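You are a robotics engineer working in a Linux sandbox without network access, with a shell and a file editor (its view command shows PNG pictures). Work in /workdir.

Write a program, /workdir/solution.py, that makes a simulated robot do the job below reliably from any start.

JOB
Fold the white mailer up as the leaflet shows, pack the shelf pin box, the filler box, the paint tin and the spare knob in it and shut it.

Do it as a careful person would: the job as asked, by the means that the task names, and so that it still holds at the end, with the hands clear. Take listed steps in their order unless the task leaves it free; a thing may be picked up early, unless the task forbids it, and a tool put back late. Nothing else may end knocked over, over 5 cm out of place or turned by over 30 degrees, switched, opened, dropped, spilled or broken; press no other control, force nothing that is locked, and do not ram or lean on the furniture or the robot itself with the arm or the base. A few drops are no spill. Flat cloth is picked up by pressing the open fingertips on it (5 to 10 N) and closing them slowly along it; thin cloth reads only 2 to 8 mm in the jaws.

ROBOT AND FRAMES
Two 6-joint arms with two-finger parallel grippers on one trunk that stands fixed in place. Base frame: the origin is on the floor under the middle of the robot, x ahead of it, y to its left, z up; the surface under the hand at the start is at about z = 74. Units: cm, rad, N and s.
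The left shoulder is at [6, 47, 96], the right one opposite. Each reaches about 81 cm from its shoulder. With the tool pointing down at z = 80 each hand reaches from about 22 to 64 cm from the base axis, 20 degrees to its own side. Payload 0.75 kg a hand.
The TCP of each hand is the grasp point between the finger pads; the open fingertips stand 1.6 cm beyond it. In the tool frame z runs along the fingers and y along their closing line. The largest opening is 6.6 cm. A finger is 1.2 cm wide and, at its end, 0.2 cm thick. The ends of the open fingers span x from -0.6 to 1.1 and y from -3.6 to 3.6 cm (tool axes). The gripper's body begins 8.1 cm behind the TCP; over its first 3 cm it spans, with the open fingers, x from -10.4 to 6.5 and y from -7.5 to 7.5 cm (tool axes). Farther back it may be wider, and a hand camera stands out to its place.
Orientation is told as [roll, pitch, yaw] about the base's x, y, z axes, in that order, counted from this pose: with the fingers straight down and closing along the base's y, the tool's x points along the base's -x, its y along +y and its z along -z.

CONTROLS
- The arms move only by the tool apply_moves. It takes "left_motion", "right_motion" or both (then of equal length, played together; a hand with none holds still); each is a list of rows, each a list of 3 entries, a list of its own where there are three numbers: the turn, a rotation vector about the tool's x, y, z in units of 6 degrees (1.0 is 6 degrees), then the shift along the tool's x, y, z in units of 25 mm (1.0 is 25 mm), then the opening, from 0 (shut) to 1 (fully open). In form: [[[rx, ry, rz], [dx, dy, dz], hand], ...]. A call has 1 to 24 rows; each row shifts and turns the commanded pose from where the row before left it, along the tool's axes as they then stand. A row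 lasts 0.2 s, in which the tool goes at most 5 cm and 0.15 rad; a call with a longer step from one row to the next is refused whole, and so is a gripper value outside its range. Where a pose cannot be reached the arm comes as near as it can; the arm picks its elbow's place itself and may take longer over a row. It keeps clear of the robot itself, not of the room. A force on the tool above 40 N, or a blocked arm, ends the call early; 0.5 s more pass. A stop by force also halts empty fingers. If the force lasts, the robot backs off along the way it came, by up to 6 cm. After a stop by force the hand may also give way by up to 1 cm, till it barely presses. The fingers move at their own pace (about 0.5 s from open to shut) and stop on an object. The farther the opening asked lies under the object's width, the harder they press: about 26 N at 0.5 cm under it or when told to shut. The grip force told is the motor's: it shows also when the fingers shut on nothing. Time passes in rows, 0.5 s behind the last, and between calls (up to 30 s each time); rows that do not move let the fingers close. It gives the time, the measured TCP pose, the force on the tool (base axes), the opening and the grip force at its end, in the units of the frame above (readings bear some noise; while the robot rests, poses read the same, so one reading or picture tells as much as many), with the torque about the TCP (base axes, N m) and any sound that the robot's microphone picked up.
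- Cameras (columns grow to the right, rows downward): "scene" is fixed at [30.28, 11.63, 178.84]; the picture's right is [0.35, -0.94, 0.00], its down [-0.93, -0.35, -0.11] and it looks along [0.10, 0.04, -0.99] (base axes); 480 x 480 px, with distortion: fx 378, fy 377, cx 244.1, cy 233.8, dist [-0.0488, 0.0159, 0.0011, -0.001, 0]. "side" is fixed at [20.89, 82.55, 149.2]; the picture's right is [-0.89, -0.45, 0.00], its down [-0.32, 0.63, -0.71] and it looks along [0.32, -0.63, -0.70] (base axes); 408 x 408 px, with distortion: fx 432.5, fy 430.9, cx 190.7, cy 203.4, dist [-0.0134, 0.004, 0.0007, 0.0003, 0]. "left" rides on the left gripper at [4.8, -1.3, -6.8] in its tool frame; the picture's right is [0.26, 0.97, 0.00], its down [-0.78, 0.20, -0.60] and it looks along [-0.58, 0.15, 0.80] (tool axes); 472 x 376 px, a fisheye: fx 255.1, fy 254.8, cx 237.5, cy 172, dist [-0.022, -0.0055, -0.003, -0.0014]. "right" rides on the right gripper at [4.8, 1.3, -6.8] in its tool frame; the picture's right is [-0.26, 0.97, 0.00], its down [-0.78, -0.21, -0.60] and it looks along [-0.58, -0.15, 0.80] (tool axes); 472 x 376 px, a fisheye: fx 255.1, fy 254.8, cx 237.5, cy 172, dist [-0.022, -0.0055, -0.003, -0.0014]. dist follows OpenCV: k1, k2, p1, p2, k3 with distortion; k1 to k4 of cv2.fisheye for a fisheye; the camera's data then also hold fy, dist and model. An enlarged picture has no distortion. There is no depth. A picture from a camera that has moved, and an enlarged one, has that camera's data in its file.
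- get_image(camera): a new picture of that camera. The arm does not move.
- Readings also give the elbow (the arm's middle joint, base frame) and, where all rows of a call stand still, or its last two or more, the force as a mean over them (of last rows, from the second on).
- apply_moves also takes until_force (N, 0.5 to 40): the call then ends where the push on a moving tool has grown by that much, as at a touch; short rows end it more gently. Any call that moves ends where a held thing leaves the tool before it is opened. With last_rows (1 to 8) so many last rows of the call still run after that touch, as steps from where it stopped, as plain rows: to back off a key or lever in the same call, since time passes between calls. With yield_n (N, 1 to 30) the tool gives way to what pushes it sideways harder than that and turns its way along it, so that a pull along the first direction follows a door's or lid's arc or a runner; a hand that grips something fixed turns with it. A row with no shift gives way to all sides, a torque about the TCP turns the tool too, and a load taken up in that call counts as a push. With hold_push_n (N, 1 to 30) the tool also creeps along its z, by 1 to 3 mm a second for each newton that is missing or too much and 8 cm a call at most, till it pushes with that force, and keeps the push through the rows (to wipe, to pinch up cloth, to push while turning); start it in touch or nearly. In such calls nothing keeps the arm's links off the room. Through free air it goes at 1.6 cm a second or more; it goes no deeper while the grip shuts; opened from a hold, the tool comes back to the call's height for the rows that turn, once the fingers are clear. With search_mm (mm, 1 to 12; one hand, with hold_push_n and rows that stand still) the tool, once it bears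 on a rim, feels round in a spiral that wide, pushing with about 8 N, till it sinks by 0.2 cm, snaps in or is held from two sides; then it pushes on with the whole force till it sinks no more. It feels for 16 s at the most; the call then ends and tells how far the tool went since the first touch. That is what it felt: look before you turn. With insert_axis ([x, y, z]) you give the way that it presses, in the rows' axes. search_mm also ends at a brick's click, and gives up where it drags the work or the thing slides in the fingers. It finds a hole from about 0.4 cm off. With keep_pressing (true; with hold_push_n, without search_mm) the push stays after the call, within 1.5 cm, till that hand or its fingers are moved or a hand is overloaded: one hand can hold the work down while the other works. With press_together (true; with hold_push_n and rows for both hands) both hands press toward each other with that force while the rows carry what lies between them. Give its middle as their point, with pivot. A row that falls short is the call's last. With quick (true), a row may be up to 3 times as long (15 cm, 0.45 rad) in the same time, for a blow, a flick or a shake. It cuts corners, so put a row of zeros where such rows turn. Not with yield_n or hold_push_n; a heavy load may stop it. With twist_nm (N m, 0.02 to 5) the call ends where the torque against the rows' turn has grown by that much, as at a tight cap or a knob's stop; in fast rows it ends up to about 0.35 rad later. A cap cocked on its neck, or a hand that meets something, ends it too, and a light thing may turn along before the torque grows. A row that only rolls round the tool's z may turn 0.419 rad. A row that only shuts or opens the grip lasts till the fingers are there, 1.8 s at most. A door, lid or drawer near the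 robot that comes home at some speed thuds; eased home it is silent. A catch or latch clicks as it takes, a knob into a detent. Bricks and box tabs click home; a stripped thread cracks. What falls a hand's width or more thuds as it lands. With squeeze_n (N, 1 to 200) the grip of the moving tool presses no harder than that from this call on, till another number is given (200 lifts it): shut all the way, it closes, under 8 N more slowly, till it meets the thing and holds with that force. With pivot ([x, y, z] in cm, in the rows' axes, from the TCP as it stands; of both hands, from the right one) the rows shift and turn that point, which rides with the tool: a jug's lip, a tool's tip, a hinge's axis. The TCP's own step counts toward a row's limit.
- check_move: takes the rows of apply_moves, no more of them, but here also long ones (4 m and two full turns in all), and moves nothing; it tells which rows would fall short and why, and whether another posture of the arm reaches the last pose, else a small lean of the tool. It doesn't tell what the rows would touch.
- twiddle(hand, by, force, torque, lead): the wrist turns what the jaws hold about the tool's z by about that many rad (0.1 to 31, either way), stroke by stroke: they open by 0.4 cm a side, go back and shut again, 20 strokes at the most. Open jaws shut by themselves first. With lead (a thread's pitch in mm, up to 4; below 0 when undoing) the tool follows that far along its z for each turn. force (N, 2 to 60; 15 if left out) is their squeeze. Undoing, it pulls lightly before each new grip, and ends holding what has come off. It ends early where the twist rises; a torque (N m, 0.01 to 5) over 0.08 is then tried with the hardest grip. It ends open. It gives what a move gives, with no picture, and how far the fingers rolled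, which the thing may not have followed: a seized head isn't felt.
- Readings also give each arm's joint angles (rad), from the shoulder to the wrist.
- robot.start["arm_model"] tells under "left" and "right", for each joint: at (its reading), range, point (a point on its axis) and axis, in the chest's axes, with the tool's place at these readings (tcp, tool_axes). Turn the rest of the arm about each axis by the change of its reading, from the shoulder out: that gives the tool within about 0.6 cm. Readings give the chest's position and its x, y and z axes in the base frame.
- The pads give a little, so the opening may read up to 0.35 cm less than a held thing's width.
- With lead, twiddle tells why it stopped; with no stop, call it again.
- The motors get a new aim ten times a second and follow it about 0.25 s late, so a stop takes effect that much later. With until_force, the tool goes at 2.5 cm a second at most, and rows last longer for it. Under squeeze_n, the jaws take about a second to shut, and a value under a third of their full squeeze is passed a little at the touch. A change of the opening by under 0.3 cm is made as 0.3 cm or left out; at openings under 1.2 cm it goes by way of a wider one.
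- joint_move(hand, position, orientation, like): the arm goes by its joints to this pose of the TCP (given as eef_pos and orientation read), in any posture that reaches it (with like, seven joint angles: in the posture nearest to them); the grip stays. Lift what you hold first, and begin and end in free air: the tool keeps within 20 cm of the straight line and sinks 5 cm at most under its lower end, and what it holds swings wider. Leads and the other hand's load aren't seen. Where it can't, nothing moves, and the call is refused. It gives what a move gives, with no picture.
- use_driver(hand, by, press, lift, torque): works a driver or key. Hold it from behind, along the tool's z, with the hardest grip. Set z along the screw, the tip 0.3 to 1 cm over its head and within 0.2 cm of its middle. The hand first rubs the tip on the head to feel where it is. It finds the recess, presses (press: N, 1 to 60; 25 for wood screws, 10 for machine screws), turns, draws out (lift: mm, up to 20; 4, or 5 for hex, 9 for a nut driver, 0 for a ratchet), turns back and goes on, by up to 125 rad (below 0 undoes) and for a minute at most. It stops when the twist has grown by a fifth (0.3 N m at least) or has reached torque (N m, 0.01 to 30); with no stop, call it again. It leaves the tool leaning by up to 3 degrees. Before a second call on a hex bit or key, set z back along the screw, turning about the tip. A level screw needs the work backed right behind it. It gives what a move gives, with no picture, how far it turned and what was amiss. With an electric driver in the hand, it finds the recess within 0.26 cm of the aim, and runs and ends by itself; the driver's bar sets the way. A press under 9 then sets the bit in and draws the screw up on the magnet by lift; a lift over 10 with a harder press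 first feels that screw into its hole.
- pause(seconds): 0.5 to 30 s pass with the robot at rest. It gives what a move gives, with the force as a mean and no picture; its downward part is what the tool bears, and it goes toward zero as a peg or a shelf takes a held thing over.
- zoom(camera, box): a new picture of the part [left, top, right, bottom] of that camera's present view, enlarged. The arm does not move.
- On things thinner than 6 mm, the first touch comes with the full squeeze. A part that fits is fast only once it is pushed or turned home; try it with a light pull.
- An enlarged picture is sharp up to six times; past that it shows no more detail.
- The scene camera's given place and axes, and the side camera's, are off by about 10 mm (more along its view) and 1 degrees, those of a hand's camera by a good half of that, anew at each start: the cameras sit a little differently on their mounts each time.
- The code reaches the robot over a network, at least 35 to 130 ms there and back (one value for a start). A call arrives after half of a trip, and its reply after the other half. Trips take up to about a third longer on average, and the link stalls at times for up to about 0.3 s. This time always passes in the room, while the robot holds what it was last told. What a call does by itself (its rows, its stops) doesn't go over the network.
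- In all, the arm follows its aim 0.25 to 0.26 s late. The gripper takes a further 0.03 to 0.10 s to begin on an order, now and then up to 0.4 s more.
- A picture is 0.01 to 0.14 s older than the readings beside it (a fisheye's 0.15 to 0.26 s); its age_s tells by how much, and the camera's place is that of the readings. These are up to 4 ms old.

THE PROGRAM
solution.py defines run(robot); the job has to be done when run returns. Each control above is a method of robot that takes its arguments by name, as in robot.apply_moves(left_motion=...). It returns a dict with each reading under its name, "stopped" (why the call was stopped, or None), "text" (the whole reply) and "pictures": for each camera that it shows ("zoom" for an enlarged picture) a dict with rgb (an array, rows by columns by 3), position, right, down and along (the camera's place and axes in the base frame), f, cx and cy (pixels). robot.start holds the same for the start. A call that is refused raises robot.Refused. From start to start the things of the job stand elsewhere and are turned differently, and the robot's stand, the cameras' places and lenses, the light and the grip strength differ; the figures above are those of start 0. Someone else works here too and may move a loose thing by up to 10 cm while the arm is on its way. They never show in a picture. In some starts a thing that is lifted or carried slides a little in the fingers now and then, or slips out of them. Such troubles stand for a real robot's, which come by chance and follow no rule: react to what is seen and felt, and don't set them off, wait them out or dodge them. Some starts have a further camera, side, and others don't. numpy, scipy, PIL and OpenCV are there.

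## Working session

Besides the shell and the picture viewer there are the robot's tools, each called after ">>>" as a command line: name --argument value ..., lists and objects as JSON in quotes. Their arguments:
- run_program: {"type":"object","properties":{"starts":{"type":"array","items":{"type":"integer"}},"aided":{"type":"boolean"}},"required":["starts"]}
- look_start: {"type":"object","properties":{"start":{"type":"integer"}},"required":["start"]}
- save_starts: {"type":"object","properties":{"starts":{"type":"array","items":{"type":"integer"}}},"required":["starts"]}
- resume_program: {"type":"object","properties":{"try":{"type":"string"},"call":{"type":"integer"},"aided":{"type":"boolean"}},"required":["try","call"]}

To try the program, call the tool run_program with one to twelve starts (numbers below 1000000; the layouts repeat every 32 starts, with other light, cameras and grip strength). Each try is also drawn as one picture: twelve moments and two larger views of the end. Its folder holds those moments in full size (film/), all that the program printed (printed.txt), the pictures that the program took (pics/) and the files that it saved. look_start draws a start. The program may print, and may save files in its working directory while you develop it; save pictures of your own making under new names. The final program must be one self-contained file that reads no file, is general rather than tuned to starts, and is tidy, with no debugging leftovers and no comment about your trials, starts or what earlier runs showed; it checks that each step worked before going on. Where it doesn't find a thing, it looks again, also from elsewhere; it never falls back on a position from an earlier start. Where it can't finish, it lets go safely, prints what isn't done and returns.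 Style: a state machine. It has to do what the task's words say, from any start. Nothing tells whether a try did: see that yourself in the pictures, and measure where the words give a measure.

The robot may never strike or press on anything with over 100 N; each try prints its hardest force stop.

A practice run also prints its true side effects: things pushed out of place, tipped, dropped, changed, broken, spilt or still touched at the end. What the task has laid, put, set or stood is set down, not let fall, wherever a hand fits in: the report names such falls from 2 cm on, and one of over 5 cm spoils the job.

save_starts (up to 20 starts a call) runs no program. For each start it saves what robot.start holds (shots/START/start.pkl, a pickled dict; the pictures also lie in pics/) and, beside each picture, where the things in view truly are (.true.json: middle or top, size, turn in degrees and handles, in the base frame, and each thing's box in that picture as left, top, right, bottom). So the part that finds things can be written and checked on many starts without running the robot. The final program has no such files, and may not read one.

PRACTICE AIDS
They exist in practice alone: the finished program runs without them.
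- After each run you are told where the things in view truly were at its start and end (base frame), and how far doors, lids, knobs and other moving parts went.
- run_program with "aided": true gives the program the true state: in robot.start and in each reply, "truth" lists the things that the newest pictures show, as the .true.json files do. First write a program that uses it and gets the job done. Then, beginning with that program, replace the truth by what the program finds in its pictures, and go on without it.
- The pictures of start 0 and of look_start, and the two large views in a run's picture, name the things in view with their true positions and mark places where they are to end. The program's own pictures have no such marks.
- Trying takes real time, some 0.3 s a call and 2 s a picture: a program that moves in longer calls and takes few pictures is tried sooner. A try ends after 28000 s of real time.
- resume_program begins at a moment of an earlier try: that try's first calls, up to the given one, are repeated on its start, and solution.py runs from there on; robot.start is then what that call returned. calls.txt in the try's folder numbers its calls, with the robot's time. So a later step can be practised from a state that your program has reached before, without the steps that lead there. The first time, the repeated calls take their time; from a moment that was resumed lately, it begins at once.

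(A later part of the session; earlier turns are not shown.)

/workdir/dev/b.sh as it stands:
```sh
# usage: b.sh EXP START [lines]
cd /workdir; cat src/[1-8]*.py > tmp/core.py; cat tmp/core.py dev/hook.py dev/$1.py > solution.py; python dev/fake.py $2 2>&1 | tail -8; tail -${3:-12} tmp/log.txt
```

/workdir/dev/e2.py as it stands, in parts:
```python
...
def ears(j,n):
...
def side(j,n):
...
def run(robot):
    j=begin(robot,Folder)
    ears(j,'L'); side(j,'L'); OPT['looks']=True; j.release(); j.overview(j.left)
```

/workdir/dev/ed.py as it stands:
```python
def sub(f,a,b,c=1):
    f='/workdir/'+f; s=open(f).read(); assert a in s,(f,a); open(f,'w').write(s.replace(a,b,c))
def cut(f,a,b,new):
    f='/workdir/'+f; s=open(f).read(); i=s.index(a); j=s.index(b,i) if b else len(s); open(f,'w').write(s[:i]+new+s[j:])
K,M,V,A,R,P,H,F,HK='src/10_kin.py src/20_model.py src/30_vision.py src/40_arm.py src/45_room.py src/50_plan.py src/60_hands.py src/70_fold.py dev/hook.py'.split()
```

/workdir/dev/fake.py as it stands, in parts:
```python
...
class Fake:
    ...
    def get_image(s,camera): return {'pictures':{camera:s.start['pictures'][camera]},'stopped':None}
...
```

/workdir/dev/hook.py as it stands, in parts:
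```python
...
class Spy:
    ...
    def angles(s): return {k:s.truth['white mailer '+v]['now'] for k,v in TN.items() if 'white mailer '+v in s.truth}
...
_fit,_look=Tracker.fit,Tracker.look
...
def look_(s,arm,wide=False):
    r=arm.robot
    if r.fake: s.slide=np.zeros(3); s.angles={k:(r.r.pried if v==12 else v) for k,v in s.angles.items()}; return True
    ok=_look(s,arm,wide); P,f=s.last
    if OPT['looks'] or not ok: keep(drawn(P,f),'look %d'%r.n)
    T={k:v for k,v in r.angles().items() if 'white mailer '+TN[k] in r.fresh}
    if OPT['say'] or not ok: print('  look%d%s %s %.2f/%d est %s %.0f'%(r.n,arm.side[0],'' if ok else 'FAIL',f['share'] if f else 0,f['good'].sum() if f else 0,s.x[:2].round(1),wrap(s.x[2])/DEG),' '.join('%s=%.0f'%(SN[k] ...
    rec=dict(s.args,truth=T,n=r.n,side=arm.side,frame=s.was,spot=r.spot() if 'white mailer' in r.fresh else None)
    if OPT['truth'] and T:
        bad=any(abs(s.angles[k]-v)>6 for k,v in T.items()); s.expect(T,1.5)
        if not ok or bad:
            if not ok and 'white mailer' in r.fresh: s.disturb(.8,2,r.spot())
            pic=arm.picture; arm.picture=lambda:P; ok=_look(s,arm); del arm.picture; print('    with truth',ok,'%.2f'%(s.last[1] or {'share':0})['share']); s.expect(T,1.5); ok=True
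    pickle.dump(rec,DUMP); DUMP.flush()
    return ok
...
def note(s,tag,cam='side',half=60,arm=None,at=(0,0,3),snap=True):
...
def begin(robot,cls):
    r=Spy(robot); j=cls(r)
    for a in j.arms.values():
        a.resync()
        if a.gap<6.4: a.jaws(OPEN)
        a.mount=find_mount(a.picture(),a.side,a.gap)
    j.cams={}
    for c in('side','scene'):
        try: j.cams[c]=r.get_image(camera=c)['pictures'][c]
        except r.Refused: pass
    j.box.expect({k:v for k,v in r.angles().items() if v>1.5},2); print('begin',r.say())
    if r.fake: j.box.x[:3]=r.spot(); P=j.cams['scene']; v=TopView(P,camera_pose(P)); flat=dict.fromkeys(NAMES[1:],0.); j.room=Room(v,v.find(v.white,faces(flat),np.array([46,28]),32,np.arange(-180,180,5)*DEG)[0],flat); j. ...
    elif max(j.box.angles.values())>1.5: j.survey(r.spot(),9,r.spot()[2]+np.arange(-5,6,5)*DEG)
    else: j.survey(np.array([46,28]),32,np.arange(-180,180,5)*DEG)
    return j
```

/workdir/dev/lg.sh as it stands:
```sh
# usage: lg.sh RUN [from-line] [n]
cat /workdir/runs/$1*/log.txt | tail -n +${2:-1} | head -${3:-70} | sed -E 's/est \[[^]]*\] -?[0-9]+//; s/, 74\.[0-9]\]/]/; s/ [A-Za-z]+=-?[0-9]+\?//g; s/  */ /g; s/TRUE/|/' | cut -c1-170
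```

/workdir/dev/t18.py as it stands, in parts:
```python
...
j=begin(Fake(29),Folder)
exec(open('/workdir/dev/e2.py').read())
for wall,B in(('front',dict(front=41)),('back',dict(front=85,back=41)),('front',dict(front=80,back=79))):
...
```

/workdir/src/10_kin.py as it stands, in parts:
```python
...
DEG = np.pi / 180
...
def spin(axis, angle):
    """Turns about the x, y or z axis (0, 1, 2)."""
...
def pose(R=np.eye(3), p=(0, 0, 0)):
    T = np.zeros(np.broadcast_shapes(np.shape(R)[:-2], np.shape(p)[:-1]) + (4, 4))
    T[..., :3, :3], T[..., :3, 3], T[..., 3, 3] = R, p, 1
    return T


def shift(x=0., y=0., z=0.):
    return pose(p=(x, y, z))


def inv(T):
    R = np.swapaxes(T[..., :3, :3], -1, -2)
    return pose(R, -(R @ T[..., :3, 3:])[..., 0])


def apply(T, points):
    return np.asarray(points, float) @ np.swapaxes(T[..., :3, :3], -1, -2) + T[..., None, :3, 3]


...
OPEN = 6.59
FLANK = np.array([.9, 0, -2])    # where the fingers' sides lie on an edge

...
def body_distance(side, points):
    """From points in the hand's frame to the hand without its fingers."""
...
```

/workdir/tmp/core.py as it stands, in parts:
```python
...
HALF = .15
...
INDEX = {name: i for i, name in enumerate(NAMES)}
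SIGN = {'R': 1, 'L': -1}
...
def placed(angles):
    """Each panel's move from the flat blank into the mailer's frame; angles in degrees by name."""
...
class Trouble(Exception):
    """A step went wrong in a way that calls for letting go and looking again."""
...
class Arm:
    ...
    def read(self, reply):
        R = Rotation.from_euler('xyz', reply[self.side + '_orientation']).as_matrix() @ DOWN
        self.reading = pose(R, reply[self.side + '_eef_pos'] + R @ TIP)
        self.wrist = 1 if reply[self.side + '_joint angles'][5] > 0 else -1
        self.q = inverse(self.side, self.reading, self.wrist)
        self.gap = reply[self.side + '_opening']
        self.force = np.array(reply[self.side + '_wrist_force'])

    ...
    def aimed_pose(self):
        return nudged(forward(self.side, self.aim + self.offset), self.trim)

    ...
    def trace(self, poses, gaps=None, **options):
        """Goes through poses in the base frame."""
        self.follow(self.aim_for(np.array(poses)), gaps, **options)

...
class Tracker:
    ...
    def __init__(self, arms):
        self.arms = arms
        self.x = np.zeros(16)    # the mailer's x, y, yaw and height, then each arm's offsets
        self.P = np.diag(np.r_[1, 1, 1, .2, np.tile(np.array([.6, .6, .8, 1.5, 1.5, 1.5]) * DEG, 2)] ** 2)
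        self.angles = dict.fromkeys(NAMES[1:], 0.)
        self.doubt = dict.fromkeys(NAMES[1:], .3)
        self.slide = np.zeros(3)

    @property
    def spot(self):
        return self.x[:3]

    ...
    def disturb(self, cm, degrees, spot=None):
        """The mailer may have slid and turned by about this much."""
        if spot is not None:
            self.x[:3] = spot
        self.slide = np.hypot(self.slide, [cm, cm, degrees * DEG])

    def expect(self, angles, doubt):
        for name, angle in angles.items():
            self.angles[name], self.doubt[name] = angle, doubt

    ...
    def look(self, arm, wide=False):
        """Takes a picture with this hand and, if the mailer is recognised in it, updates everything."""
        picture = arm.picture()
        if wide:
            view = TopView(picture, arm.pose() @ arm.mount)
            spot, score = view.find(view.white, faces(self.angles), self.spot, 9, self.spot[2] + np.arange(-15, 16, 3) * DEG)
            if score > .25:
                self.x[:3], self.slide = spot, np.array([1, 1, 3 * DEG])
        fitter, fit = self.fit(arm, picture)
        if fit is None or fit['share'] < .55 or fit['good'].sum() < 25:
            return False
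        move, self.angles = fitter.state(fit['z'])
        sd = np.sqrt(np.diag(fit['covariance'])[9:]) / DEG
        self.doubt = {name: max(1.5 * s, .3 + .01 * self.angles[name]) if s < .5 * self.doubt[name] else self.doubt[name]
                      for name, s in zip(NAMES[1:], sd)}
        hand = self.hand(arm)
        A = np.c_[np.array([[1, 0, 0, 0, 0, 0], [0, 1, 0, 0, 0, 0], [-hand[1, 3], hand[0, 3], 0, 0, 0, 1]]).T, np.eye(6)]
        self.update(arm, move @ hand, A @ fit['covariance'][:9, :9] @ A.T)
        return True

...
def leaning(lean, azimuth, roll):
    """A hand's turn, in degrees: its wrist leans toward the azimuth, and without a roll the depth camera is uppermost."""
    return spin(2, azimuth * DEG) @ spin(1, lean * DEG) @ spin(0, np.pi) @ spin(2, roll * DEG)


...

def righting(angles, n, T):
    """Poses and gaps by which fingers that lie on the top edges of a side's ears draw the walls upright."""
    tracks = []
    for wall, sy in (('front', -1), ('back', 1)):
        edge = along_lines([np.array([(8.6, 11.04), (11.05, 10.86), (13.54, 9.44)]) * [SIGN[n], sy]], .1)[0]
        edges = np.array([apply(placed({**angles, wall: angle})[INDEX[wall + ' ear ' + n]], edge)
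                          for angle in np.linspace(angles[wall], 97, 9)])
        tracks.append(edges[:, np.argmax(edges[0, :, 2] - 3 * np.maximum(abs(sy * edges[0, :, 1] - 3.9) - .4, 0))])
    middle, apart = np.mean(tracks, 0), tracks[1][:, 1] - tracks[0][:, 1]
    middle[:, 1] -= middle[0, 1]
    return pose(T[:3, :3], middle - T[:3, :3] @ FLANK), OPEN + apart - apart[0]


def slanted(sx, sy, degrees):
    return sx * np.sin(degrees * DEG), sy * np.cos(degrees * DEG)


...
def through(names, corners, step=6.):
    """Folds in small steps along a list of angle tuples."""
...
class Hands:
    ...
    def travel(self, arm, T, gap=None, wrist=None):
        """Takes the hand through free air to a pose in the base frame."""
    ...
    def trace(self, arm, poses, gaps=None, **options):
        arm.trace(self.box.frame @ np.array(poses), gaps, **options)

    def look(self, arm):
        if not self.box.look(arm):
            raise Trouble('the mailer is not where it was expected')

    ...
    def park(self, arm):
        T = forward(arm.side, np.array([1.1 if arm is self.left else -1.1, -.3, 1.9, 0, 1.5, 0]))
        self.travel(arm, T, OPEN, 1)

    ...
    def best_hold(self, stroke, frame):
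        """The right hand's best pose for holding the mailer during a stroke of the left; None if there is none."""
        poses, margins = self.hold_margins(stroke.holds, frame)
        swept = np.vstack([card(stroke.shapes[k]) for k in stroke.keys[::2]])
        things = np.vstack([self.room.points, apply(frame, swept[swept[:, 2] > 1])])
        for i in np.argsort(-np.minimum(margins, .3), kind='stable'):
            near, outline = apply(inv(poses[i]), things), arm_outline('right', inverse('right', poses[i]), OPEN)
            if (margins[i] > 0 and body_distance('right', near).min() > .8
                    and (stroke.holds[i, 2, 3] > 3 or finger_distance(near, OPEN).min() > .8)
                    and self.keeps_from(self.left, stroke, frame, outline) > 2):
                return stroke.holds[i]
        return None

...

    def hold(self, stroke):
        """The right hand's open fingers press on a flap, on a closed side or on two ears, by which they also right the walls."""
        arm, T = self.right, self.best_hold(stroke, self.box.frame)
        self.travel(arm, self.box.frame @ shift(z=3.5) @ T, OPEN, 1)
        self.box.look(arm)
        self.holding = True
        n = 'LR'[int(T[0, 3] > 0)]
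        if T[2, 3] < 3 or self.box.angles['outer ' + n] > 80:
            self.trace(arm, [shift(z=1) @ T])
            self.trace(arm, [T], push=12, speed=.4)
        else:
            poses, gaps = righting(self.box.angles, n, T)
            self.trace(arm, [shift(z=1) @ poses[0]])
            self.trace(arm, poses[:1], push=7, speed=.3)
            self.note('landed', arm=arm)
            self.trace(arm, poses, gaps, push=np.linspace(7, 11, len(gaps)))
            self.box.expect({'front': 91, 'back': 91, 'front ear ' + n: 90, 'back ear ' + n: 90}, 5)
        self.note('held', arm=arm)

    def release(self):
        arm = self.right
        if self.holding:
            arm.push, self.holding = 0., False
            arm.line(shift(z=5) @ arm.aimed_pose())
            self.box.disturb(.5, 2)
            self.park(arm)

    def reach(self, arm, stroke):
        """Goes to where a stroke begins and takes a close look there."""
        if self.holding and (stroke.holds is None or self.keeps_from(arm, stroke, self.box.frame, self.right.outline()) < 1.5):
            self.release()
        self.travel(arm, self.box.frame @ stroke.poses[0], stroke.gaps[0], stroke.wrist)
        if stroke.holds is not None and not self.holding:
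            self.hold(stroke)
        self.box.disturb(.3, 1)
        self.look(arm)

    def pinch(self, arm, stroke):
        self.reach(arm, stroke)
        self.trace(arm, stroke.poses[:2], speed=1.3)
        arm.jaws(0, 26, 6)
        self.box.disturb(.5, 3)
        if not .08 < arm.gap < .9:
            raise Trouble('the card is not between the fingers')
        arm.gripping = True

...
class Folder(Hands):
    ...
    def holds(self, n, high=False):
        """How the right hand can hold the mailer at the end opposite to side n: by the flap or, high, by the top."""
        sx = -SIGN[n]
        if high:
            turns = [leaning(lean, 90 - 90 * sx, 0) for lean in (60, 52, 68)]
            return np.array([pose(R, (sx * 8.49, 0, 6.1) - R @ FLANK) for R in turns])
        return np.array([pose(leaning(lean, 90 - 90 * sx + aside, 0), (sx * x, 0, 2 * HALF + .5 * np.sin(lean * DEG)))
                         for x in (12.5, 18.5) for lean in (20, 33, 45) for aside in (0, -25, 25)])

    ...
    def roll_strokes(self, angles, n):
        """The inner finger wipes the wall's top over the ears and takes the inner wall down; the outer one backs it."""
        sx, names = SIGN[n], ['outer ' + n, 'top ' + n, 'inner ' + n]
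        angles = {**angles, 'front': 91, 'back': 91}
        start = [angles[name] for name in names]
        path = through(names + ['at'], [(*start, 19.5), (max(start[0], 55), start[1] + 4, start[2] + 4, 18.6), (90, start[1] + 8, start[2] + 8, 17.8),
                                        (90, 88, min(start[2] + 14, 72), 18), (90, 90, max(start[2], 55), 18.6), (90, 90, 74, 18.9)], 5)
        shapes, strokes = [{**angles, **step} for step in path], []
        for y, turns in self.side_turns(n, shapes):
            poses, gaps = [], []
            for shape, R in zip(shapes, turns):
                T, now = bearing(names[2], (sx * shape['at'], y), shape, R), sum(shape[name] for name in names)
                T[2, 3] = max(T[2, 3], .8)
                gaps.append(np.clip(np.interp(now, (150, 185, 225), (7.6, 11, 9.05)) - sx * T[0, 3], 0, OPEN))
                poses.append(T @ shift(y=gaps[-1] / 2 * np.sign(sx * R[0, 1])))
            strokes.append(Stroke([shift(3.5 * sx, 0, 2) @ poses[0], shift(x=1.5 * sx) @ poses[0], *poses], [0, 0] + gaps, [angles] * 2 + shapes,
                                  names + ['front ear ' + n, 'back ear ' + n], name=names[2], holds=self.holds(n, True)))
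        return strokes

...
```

```bash
cd /workdir && python - <<'EOF'
exec(open('/workdir/dev/ed.py').read())
sub(K,"FLANK = np.array([.9, 0, -2])","FLANK = np.array([1.14, 0, -3.2])")
cut(H,"def righting(","def slanted(",'''def righting(angles, n, T):
    """Poses and gaps by which fingers that lie on the top corners of a side's ears draw the walls upright."""
    walls = np.maximum(np.linspace(min(angles['front'], angles['back']), 95, 9)[:, None], [angles['front'], angles['back']])
    corners = np.array([[apply(placed({**angles, wall: angle})[INDEX[wall + ' ear ' + n]], [(SIGN[n] * 11.05, sy * 10.86, HALF)])[0]
                         for wall, sy, angle in zip(('front', 'back'), (-1, 1), pair)] for pair in walls])
    middle, gaps = corners.mean(1), corners[:, 1, 1] - corners[:, 0, 1] - 1.3
    middle[:, 2] = corners[..., 2].max(1)
    return pose(T[:3, :3], middle - T[:3, :3] @ FLANK), gaps - max(0, gaps[0] - OPEN)


''')
cut(H,"    def hold(self, stroke):","    def release(self):",'''    def hold(self, stroke, tip=0.):
        """The right hand's open fingers press on a flap, on a closed side or on two ears, by which they also right the walls."""
        arm, T = self.right, self.best_hold(stroke, self.box.frame)
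        n = 'LR'[int(T[0, 3] > 0)]
        view = shift(z=3.5) @ T if T[2, 3] < 3 else pose(leaning(45, 90 - 90 * SIGN[n], 0), (SIGN[n] * 14, 0, 10))
        self.travel(arm, self.box.frame @ view, OPEN, 1)
        self.box.look(arm)
        poses, gaps = [T], [OPEN]
        if T[2, 3] > 3 and self.box.angles['outer ' + n] < 80:
            poses, gaps = righting(self.box.angles, n, pose(spin(0, tip * DEG)) @ T)
            self.box.expect({'front': 90, 'back': 90, 'front ear ' + n: 90, 'back ear ' + n: 90}, 7)
        self.travel(arm, self.box.frame @ shift(z=2.2) @ poses[0], gaps[0], 1)
        self.holding = True
        self.trace(arm, [shift(z=1) @ poses[0]])
        self.trace(arm, poses[:1], push=12 if len(poses) == 1 else 6, speed=.35)
        if len(poses) > 1:
            self.note('landed', arm=arm)
            self.trace(arm, poses, gaps, push=np.linspace(6, 10, len(gaps)))
        self.note('held', arm=arm)

''')
cut(H,"        self.travel(arm, self.box.frame @ stroke.poses[0], stroke.gaps[0], stroke.wrist)","    def pinch(self",'''        self.travel(arm, self.box.frame @ stroke.poses[0], stroke.gaps[0], stroke.wrist)
        if stroke.holds is not None and not self.holding:
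            self.hold(stroke)
        self.box.disturb(.3, 1)
        self.look(arm)

''')
sub(F,"for lean in (60, 52, 68)]","for lean in (72, 78)]")
sub(F,'''        self.reach(arm, stroke)
        for part in''','''        tip = 0.
        for _ in range(4):
            self.release()
            self.travel(arm, box.frame @ shift(stroke.poses[-1, 0, 3] * .7, -1, 13) @ stroke.poses[-1], OPEN, stroke.wrist)
            self.look(arm)
            self.hold(stroke, tip)
            box.disturb(.4, 2)
            self.look(arm)
            if min(box.angles['front'], box.angles['back']) > 85:
                break
            tip += 2 * np.sign(box.angles['back'] - box.angles['front'])
        else:
            raise Trouble('the walls do not stand upright')
        self.travel(arm, box.frame @ stroke.poses[0], 0, stroke.wrist)
        for part in''')
sub(H,'''            self.box.disturb(.5, 2)
            self.park(arm)''','''            self.box.disturb(.5, 2)
            self.box.expect({wall: 81 for wall in ('front', 'back') if self.box.angles[wall] > 84}, 6)
            self.park(arm)''')
sub(A,"fit['share'] < .55","fit['share'] < self.least")
sub(A,"        self.slide = np.zeros(3)\n\n    @property\n    def spot","        self.slide = np.zeros(3)\n        self.least = .55\n\n    @property\n    def spot")
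sub(HK,"ok=_look(s,arm); del arm.picture;","s.least=.4; ok=_look(s,arm); s.least=.55; del arm.picture;")
sub(HK,"    j.box.expect({k:v for k,v in r.angles().items() if v>1.5},2)","    r.get_image(camera='left'); j.box.expect({k:v for k,v in r.angles().items() if v>1.5},2)")
sub(H,"        for i in np.argsort(-np.minimum(margins, .3), kind='stable'):","        for i in np.argsort(-np.minimum(margins, .3), kind='stable'):")
sub(H,"body_distance('right', near).min() > .8\n","body_distance('right', near).min() > .5\n")
sub('dev/e2.py',"    ears(j,'L'); side(j,'L');","    side(j,'L');")
EOF
NOW='{"front wall":81,"back wall":67,"right front ear":92,"right back ear":88,"left front ear":92,"left back ear":90,"left outer wall":24}' AT='[41.8,20,-111]' sh dev/b.sh e2 29 30; grep -n "^ *46[0-4]\b" runs/048_start29/calls.txt | cut -c1-100
```

```text
FAKE ok 33 calls 47.600000000000136
begin TRUE [41.8, 20, 74.1] -111 F=81 B=67 feL=92 oL=24 feR=92 beR=88
roll 1
460:460 869.6 s apply_moves
461:461 870.9 s apply_moves
462:462 871.0 s get_image
463:463 874.4 s apply_moves
464:464 878.2 s apply_moves
```

>>> resume_program --try "048_start29" --call 462 --aided true

```text
start 29: the program crashed; ended at 1042 s after 91 calls; force stops 0; side effects: spares right front ear is still touched; spares right dust is still touched; spares right back ear is still touched; spares left inner is still touched; picture: runs/049_start29/film.png
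truly, at the start (base frame, cm): white mailer middle [46.4, 25.6, 74.1], turned -66.0 degrees; shelf pin box middle [46.0, -19.1, 75.4], turned 152.0 degrees; white mailer inside top [46.8, 25.8, 74.3], turned -66.0 degrees; filler box middle [39.9, -14.3, 75.3], turned -125.0 degrees; paint tin middle [51.1, -10.9, 75.5], turned 148.0 degrees; spare knob middle [44.9, -6.6, 75.5], turned 148.0 degrees; white mailer front wall middle [38.9, 22.2, 74.1], turned to 0.0 degrees (shut 90.0, open 0.0); white mailer right front ear middle [43.4, 12.3, 74.1], turned to -0.0 degrees (shut 90.0, open 0.0); white mailer right outer wall middle [51.3, 14.9, 74.1], turned to -0.0 degrees (shut 90.0, open 0.0); white mailer left front ear middle [34.5, 32.1, 74.1], turned to -0.0 degrees (shut 90.0, open 0.0); white mailer right wall top middle [52.6, 11.9, 74.1], turned to 0.0 degrees (shut 90.0, open 0.0); white mailer left outer wall middle [41.6, 36.3, 74.1], turned to -0.0 degrees (shut 90.0, open 0.0); white mailer back wall middle [54.0, 29.0, 74.1], turned to -0.0 degrees (shut 90.0, open 0.0); white mailer right inner wall middle [53.9, 9.0, 74.1], turned to 0.0 degrees (shut 90.0, open 0.0); white mailer right back ear middle [58.3, 19.1, 74.1], turned to 0.0 degrees (shut 90.0, open 0.0); shallow blue tray middle [45.4, -13.0, 74.7], turned 148.0 degrees
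truly, at the end (base frame, cm): white mailer middle [42.2, 16.7, 74.2], turned -97.0 degrees; shelf pin box middle [47.6, -22.0, 75.4], turned 141.0 degrees; white mailer inside top [42.6, 16.6, 74.3], turned -97.0 degrees; filler box middle [42.5, -16.2, 75.3], turned -136.0 degrees; paint tin middle [53.9, -14.6, 75.5], turned 138.0 degrees; spare knob middle [48.7, -9.4, 75.5], turned 138.0 degrees; white mailer left inner wall middle [43.7, 29.7, 82.4], turned to 4.9 degrees (shut 90.0, open 0.0); white mailer right back ear middle [44.2, 7.8, 76.9], turned to 88.8 degrees (shut 90.0, open 0.0); white mailer left wall top middle [43.6, 28.5, 79.5], turned to 5.3 degrees (shut 90.0, open 0.0); white mailer right front ear middle [37.3, 10.0, 77.3], turned to 122.6 degrees (shut 90.0, open 0.0); white mailer back wall middle [47.6, 16.0, 77.1], turned to 89.7 degrees (shut 90.0, open 0.0); white mailer lid middle [47.7, 16.0, 85.2], turned to -1.0 degrees (shut 90.0, open 0.0); white mailer right lid wing middle [46.3, 6.3, 85.3], turned to 6.9 degrees (shut 90.0, open 0.0); white mailer front wall middle [36.2, 17.4, 76.9], turned to 76.5 degrees (shut 90.0, open 0.0); white mailer left outer wall middle [43.4, 26.9, 76.7], turned to 59.3 degrees (shut 90.0, open 0.0); white mailer left lid wing middle [48.8, 25.8, 85.3], turned to 1.0 degrees (shut 90.0, open 0.0)
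truly, parts that move: white mailer front wall turns from 90 (shut) to 0 (open) degrees: 0 at the start, 0 to 92.7 on the way, 76.5 at the end; white mailer right front ear turns from 90 (shut) to 0 (open) degrees: -0 at the start, -0 to 124.3 on the way, 122.6 at the end; white mailer right outer wall turns from 90 (shut) to 0 (open) degrees: -0 at the start, -0 to 2.1 on the way, 2.1 at the end; white mailer left front ear turns from 90 (shut) to 0 (open) degrees: -0 at the start, -0 to 157.9 on the way, 91.8 at the end; white mailer right wall top turns from 90 (shut) to 0 (open) degrees: 0 at the start, -0.1 to 0 on the way, -0 at the end; white mailer left outer wall turns from 90 (shut) to 0 (open) degrees: -0 at the start, -0 to 64.5 on the way, 59.3 at the end; white mailer back wall turns from 90 (shut) to 0 (open) degrees: -0 at the start, -0 to 92.7 on the way, 89.7 at the end; white mailer right inner wall turns from 90 (shut) to 0 (open) degrees: 0 at the start, 0 to 0.1 on the way, 0 at the end
Traceback (most recent call last):
  File "solution.py", line 1673, in run
    side(j,'L'); OPT['looks']=True; j.release(); j.overview(j.left)
    ~~~~^^^^^^^
  File "solution.py", line 1670, in side
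    s=j.choose(j.roll_strokes(j.box.angles,n)); print('roll',s.wrist); j.roll(s)
                                                                       ~~~~~~^^^
  File "solution.py", line 1527, in roll
    self.trace(arm, stroke.poses[part], stroke.gaps[part], speed=.7)
    ~~~~~~~~~~^^^^^^^^^^^^^^^^^^^^^^^^^^^^^^^^^^^^^^^^^^^^^^^^^^^^^^
  File "solution.py", line 1104, in trace
    arm.trace(self.box.frame @ np.array(poses), gaps, **options)
    ~~~~~~~~~^^^^^^^^^^^^^^^^^^^^^^^^^^^^^^^^^^^^^^^^^^^^^^^^^^^
  File "solution.py", line 689, in trace
    self.follow(self.aim_for(np.array(poses)), gaps, **options)
    ~~~~~~~~~~~^^^^^^^^^^^^^^^^^^^^^^^^^^^^^^^^^^^^^^^^^^^^^^^^
  File "solution.py", line 660, in follow
    self.play(targets, options)
    ~~~~~~~~~^^^^^^^^^^^^^^^^^^
  File "solution.py", line 683, in play
    raise (Slipped if 'left the tool' in why else Trouble)(why)
<run_path>.Trouble: stopped in row 3 (left hand): the arm was blocked (hand on something outside); the commanded pose is now the measured one
```

```bash
cd /workdir && sh dev/lg.sh 049 0 90
```

```text
begin | [41.8, 20.1] -111 F=81 B=67 feL=92 beL=90 oL=24 feR=92 beR=88
 look15l 0.74/185 | [41.8, 20.1] -111 F=81 B=67 feL=92 beL=90 oL=24 beR=88
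roll 1
 look17l 0.70/164 | [41.8, 20.1] -111 F=81 B=67 feL=92 beL=90 oL=24
 look21r FAIL 0.47/93 | [41.8, 20.1] -111 feL=92 feR=92 beR=88
 with truth True 0.47
 landed@26 gap 6.60 Fz 10 | [41.8, 20.1] -111 F=81 B=67 feL=92 feR=92 beR=92
 held@28 gap 2.28 Fz 16 | [41.8, 20.1] -111 F=83 B=93 feR=92 beR=88
 look29l 0.63/135 | [41.8, 20.1] -111 F=83 B=93 feR=92 beR=88
 look35l 0.60/127 | [41.7, 19.9] -111 F=83 B=81 feL=92 beL=90 oL=24
 look39r FAIL 0.43/90 | [41.7, 19.9] -111 feL=92 feR=92 beR=87
 with truth True 0.43
 landed@43 gap 5.96 Fz 11 | [41.7, 19.9] -111 F=85 B=81 feR=94 beR=87
 held@45 gap 3.45 Fz 18 | [41.7, 20.0] -111 F=93 B=81 feR=97 beR=87
 look46l 0.64/146 feR=90 | [41.7, 20.0] -111 F=93 B=81 feR=97 beR=87
 with truth True 0.64
 look52l 0.63/146 | [41.7, 20.0] -111 F=83 B=80 feL=92 beL=90 oL=24
 look56r FAIL 0.43/92 feR=97 | [41.7, 20.0] -111 feL=92 feR=92 beR=87
 with truth True 0.44
 landed@60 gap 5.97 Fz 12 | [41.7, 20.0] -111 F=83 B=82 feR=96 beR=94
 held@62 gap 3.48 Fz 16 | [41.7, 20.0] -111 F=93 B=81 feR=97 beR=88
 look63l 0.65/155 feR=90 | [41.7, 20.0] -111 F=93 B=81 feR=97 beR=88
 with truth True 0.66
 look70l 0.58/118 | [41.5, 19.9] -110 F=83 B=80 feL=92 beL=90 oL=23
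 look74r FAIL 0.42/89 feR=97 | [41.5, 19.9] -110 feL=92 feR=93 beR=88
 with truth True 0.42
 landed@78 gap 6.26 Fz 12 | [41.5, 19.9] -110 F=83 B=85 feR=93 beR=95
 held@80 gap 3.43 Fz 16 | [41.2, 19.9] -110 F=88 B=93 feR=91 beR=94
 look81l 0.65/104 | [41.2, 19.9] -110 F=88 B=93 feR=91 beR=94
 roll 38/2/2@84 gap 0.00 Fz -5 | [41.2, 19.9] -110 F=88 B=93 oL=38 tL=3 iL=3 feR=91 beR=94
 roll 64/5/5@86 gap 0.00 Fz -4 | [41.2, 19.9] -110 B=93 feL=92 oL=64 tL=7 iL=6 feR=91 beR=94
 roll 90/8/8@88 gap 0.00 Fz -0 | [41.2, 19.8] -109 tilt 1 B=93 feL=92 oL=64 tL=6 iL=5 feR=94 beR=95 oR=2
 roll 90/38/10@90 gap 0.49 Fz 4 | [42.1, 18.4] -103 tilt 1 B=93 L=-2 feL=92 wL=3 oL=58 tL=12 iL=13 feR=96 beR=95 wR=9
```

View /workdir/runs/049_start29/m.png

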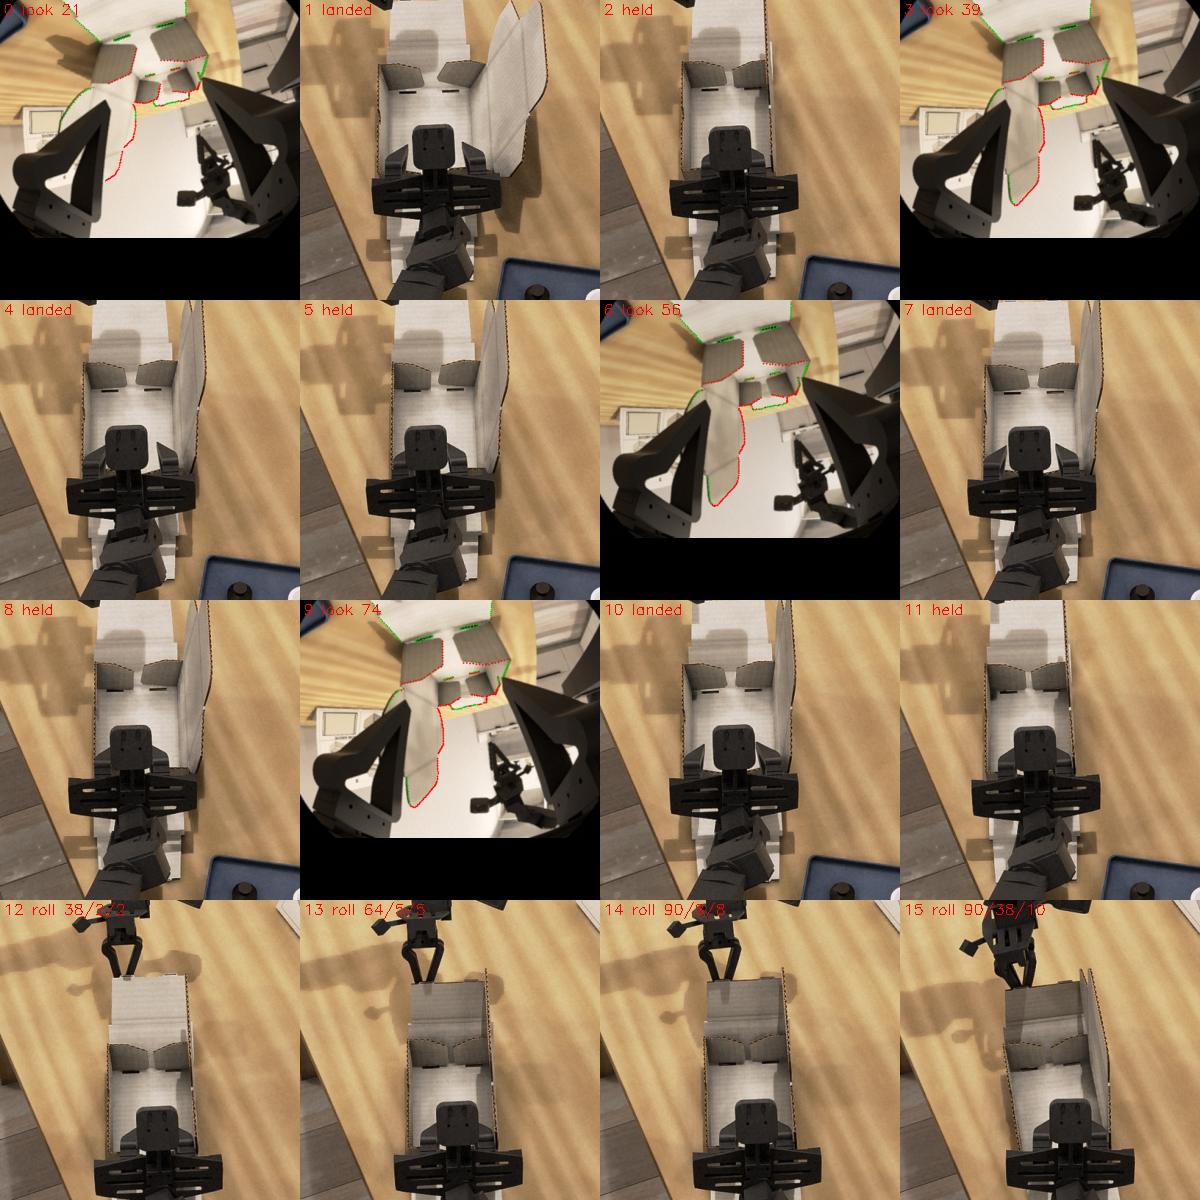

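```bash
cd /workdir
python - <<'EOF'
exec(open('/workdir/dev/ed.py').read())
cut(H,"def righting(","def slanted(",'''def ear_tops(angles, n):
    """The frame between the top corners of a side's ears, and how far apart these are."""
    moves = placed(angles)
    front, back = (apply(moves[INDEX[wall + ' ear ' + n]], [(SIGN[n] * 11.05, y, HALF)])[0] for wall, y in (('front', -10.86), ('back', 10.86)))
    _, y, z = back - front
    return pose(spin(0, np.arctan2(z, y)), (front + back) / 2), np.hypot(y, z)


''')
cut(H,"    def hold(self, stroke","    def release(self):",'''    def hold(self, stroke):
        """The right hand's open fingers press the mailer down by a flap, or with their sides by two ears or a closed side."""
        arm, T = self.right, self.best_hold(stroke, self.box.frame)
        n, high = 'LR'[int(T[0, 3] > 0)], T[2, 3] > 3
        view = pose(leaning(45, 90 - 90 * SIGN[n], 0), (SIGN[n] * 14, 0, 10)) if high else shift(z=3.5) @ T
        self.travel(arm, self.box.frame @ view, OPEN, 1)
        self.box.look(arm)
        if high:
            if self.box.angles['outer ' + n] < 80:
                T = ear_tops(self.box.angles, n)[0] @ pose(T[:3, :3]) @ shift(*-FLANK)
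            self.travel(arm, self.box.frame @ shift(z=2.2) @ T, OPEN, 1)
        self.holding = True
        self.trace(arm, [shift(z=1) @ T])
        self.trace(arm, [T], push=16 if high else 12, speed=.35)
        self.note('held', arm=arm)

    def draw_walls(self, n, goal):
        """The right hand's fingers, lying on side n's ears, close and sink so that the walls come to these angles."""
        arm, box = self.right, self.box
        steps = through(list(goal), [[box.angles[wall] for wall in goal], list(goal.values())], 2.5)
        frames, widths = map(np.array, zip(*[ear_tops({**box.angles, **step}, n) for step in steps]))
        self.trace(arm, frames @ inv(frames[0]) @ inv(box.frame) @ arm.aimed_pose(), arm.grip + widths - widths[0])
        box.disturb(.3, 1.5)
        box.expect(goal, 6)

''')
cut(F,"        tip = 0.\n","        self.travel(arm, box.frame @ stroke.poses[0], 0",'''        far = 'LR'[stroke.name[-1] == 'L']
        self.release()
        self.travel(arm, box.frame @ shift(stroke.poses[-1, 0, 3] * .7, -1, 13) @ stroke.poses[-1], OPEN, stroke.wrist)
        self.look(arm)
        self.hold(stroke)
        for _ in range(5):
            self.look(arm)
            if box.angles['front'] > 86 and 85.5 < box.angles['back'] < 89.5:
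                break
            self.draw_walls(far, {'front': 90.5, 'back': 87.5})
        else:
            raise Trouble('the walls do not stand upright')
''')
sub(F,"angles = {**angles, 'front': 91, 'back': 91}","angles = {**angles, 'front': 90, 'back': 89}")
EOF
NOW='{"front wall":81,"back wall":67,"right front ear":92,"right back ear":88,"left front ear":92,"left back ear":90,"left outer wall":24}' AT='[41.8,20,-111]' sh dev/b.sh e2 29 30
```

```text
FAKE ok 32 calls 46.40000000000012
begin TRUE [41.8, 20, 74.1] -111 F=81 B=67 feL=92 oL=24 feR=92 beR=88
roll 1
```

>>> resume_program --try "048_start29" --call 462 --aided true

```text
start 29: the program ran to its end; ended at 970 s after 63 calls; force stops 0; side effects: none; picture: runs/050_start29/film.png
truly, at the start (base frame, cm): white mailer middle [46.4, 25.6, 74.1], turned -66.0 degrees; shelf pin box middle [46.0, -19.1, 75.4], turned 152.0 degrees; white mailer inside top [46.8, 25.8, 74.3], turned -66.0 degrees; filler box middle [39.9, -14.3, 75.3], turned -125.0 degrees; paint tin middle [51.1, -10.9, 75.5], turned 148.0 degrees; spare knob middle [44.9, -6.6, 75.5], turned 148.0 degrees; white mailer front wall middle [38.9, 22.2, 74.1], turned to 0.0 degrees (shut 90.0, open 0.0); white mailer right front ear middle [43.4, 12.3, 74.1], turned to -0.0 degrees (shut 90.0, open 0.0); white mailer right outer wall middle [51.3, 14.9, 74.1], turned to -0.0 degrees (shut 90.0, open 0.0); white mailer left front ear middle [34.5, 32.1, 74.1], turned to -0.0 degrees (shut 90.0, open 0.0); white mailer right wall top middle [52.6, 11.9, 74.1], turned to 0.0 degrees (shut 90.0, open 0.0); white mailer left outer wall middle [41.6, 36.3, 74.1], turned to -0.0 degrees (shut 90.0, open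 0.0); white mailer back wall middle [54.0, 29.0, 74.1], turned to -0.0 degrees (shut 90.0, open 0.0); white mailer right inner wall middle [53.9, 9.0, 74.1], turned to 0.0 degrees (shut 90.0, open 0.0); white mailer right back ear middle [58.3, 19.1, 74.1], turned to 0.0 degrees (shut 90.0, open 0.0); shallow blue tray middle [45.4, -13.0, 74.7], turned 148.0 degrees
truly, at the end (base frame, cm): white mailer middle [41.6, 19.9, 74.1], turned -110.0 degrees; shelf pin box middle [46.0, -19.1, 75.4], turned 152.0 degrees; white mailer inside top [42.0, 19.7, 74.3], turned -110.0 degrees; filler box middle [39.9, -14.3, 75.3], turned -125.0 degrees; paint tin middle [51.1, -10.9, 75.5], turned 148.0 degrees; spare knob middle [44.9, -6.6, 75.5], turned 148.0 degrees; white mailer left inner wall middle [45.0, 29.2, 81.0], turned to 37.4 degrees (shut 90.0, open 0.0); white mailer front wall middle [36.2, 21.9, 77.0], turned to 82.7 degrees (shut 90.0, open 0.0); white mailer tuck flap middle [49.7, 16.9, 92.7], turned to -0.0 degrees (shut 90.0, open 0.0); white mailer lid middle [48.4, 17.4, 85.0], turned to -0.6 degrees (shut 90.0, open 0.0); white mailer left front ear middle [41.3, 29.0, 77.2], turned to 89.3 degrees (shut 90.0, open 0.0); white mailer left lid wing middle [51.8, 26.6, 85.1], turned to 1.3 degrees (shut 90.0, open 0.0); white mailer left wall top middle [45.9, 31.5, 79.0], turned to 55.5 degrees (shut 90.0, open 0.0); white mailer right front ear middle [35.5, 13.2, 77.2], turned to 92.6 degrees (shut 90.0, open 0.0); white mailer left outer wall middle [45.3, 29.9, 76.4], turned to 51.4 degrees (shut 90.0, open 0.0); white mailer left back ear middle [47.8, 26.6, 77.3], turned to 89.8 degrees (shut 90.0, open 0.0)
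truly, parts that move: white mailer front wall turns from 90 (shut) to 0 (open) degrees: 0 at the start, 0 to 91.1 on the way, 82.7 at the end; white mailer right front ear turns from 90 (shut) to 0 (open) degrees: -0 at the start, -0 to 93.9 on the way, 92.6 at the end; white mailer right outer wall turns from 90 (shut) to 0 (open) degrees: -0 at the start, -0 to 2.1 on the way, 0.8 at the end; white mailer left front ear turns from 90 (shut) to 0 (open) degrees: -0 at the start, -0 to 91.8 on the way, 89.3 at the end; white mailer right wall top turns from 90 (shut) to 0 (open) degrees: 0 at the start, 0 to 0 on the way, -0 at the end; white mailer left outer wall turns from 90 (shut) to 0 (open) degrees: -0 at the start, -0 to 90.5 on the way, 51.4 at the end; white mailer back wall turns from 90 (shut) to 0 (open) degrees: -0 at the start, -0 to 92.4 on the way, 80.6 at the end; white mailer right inner wall turns from 90 (shut) to 0 (open) degrees: 0 at the start, 0 to 0 on the way, 0 at the end
```

```bash
cd /workdir && sh dev/lg.sh 050 3 90
```

```text
roll 1
 look17l 0.72/165 | [41.8, 20.1] -111 F=81 B=67 feL=92 beL=90 oL=24
 look21r FAIL 0.43/83 | [41.8, 20.1] -111 feL=92 feR=92 beR=88
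 with truth True 0.42
 held@25 gap 6.54 Fz 21 | [41.8, 20.1] -111 F=91 B=58 feR=90 beR=85
 look26l 0.61/132 F=80 B=66 beR=88 | [41.8, 20.1] -111 F=91 B=58 feR=90 beR=85
 with truth True 0.80
 look28l FAIL 0.52/121 F=90 beR=85 | [41.8, 20.1] -111 F=79 B=86 feR=90 beR=80
 with truth True 0.62
 look30l 0.67/150 feR=90 beR=80 | [41.8, 20.1] -111 F=90 B=92 feR=94 beR=85
 look32l 0.67/152 | [41.8, 20.1] -111 tilt 2 F=90 B=88 feR=93 beR=84 oR=2
 roll 38/2/2@35 gap 0.00 Fz -4 | [41.8, 20.1] -111 tilt 2 F=90 B=88 oL=38 tL=3 iL=3 feR=93 beR=84 oR=2
 roll 64/5/5@37 gap 0.00 Fz -4 | [41.8, 20.1] -111 tilt 2 F=90 B=88 feL=92 oL=63 tL=7 iL=6 feR=93 beR=84 oR=2
 roll 90/8/8@39 gap 0.00 Fz -3 | [41.8, 20.1] -111 tilt 2 B=88 feL=92 oL=90 tL=8 iL=6 feR=93 beR=84 oR=2
 roll 90/38/10@41 gap 0.92 Fz -2 | [41.8, 20.0] -111 tilt 1 B=88 feL=92 oL=90 tL=33 iL=12 feR=91 beR=81
 roll 90/68/13@43 gap 3.93 Fz 3 | [41.8, 20.0] -111 B=88 feL=92 beL=90 oL=90 tL=61 iL=12 feR=90 beR=79
 roll 90/88/23@45 gap 4.75 Fz 5 | [41.8, 20.0] -111 F=90 feL=92 beL=90 oL=88 tL=88 iL=11 feR=90 beR=79
 roll 90/90/50@47 gap 3.28 Fz 7 | [41.8, 20.0] -111 F=90 feL=92 beL=91 oL=90 tL=99 iL=25 feR=90 beR=79
 roll 90/90/74@49 gap 2.81 Fz 6 | [41.8, 20.0] -111 F=90 feL=92 beL=91 oL=90 tL=99 iL=46 feR=90 beR=79
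 squeezed@52 gap 1.75 Fz -4 | [41.7, 19.8] -111 F=91 feL=92 beL=91 oL=89 tL=93 iL=69 feR=93 beR=80
 pushed@54 gap 1.74 Fz 1 | [41.6, 19.9] -110 F=91 feL=90 beL=90 oL=89 tL=93 iL=70 feR=93 beR=78
 look57l FAIL 0.45/50 beR=84 tL=90 iL=90 | [41.6, 19.9] -110 tilt 1 F=91 B=88 feL=89 tL=56 iL=38 feR=94 beR=79
 with truth True 0.44
 look63l 0.60/65 oL=90 | [41.6, 19.9] -110 F=83 feL=89 beL=90 oL=51 tL=56 iL=37 feR=93
 with truth True 0.69
```

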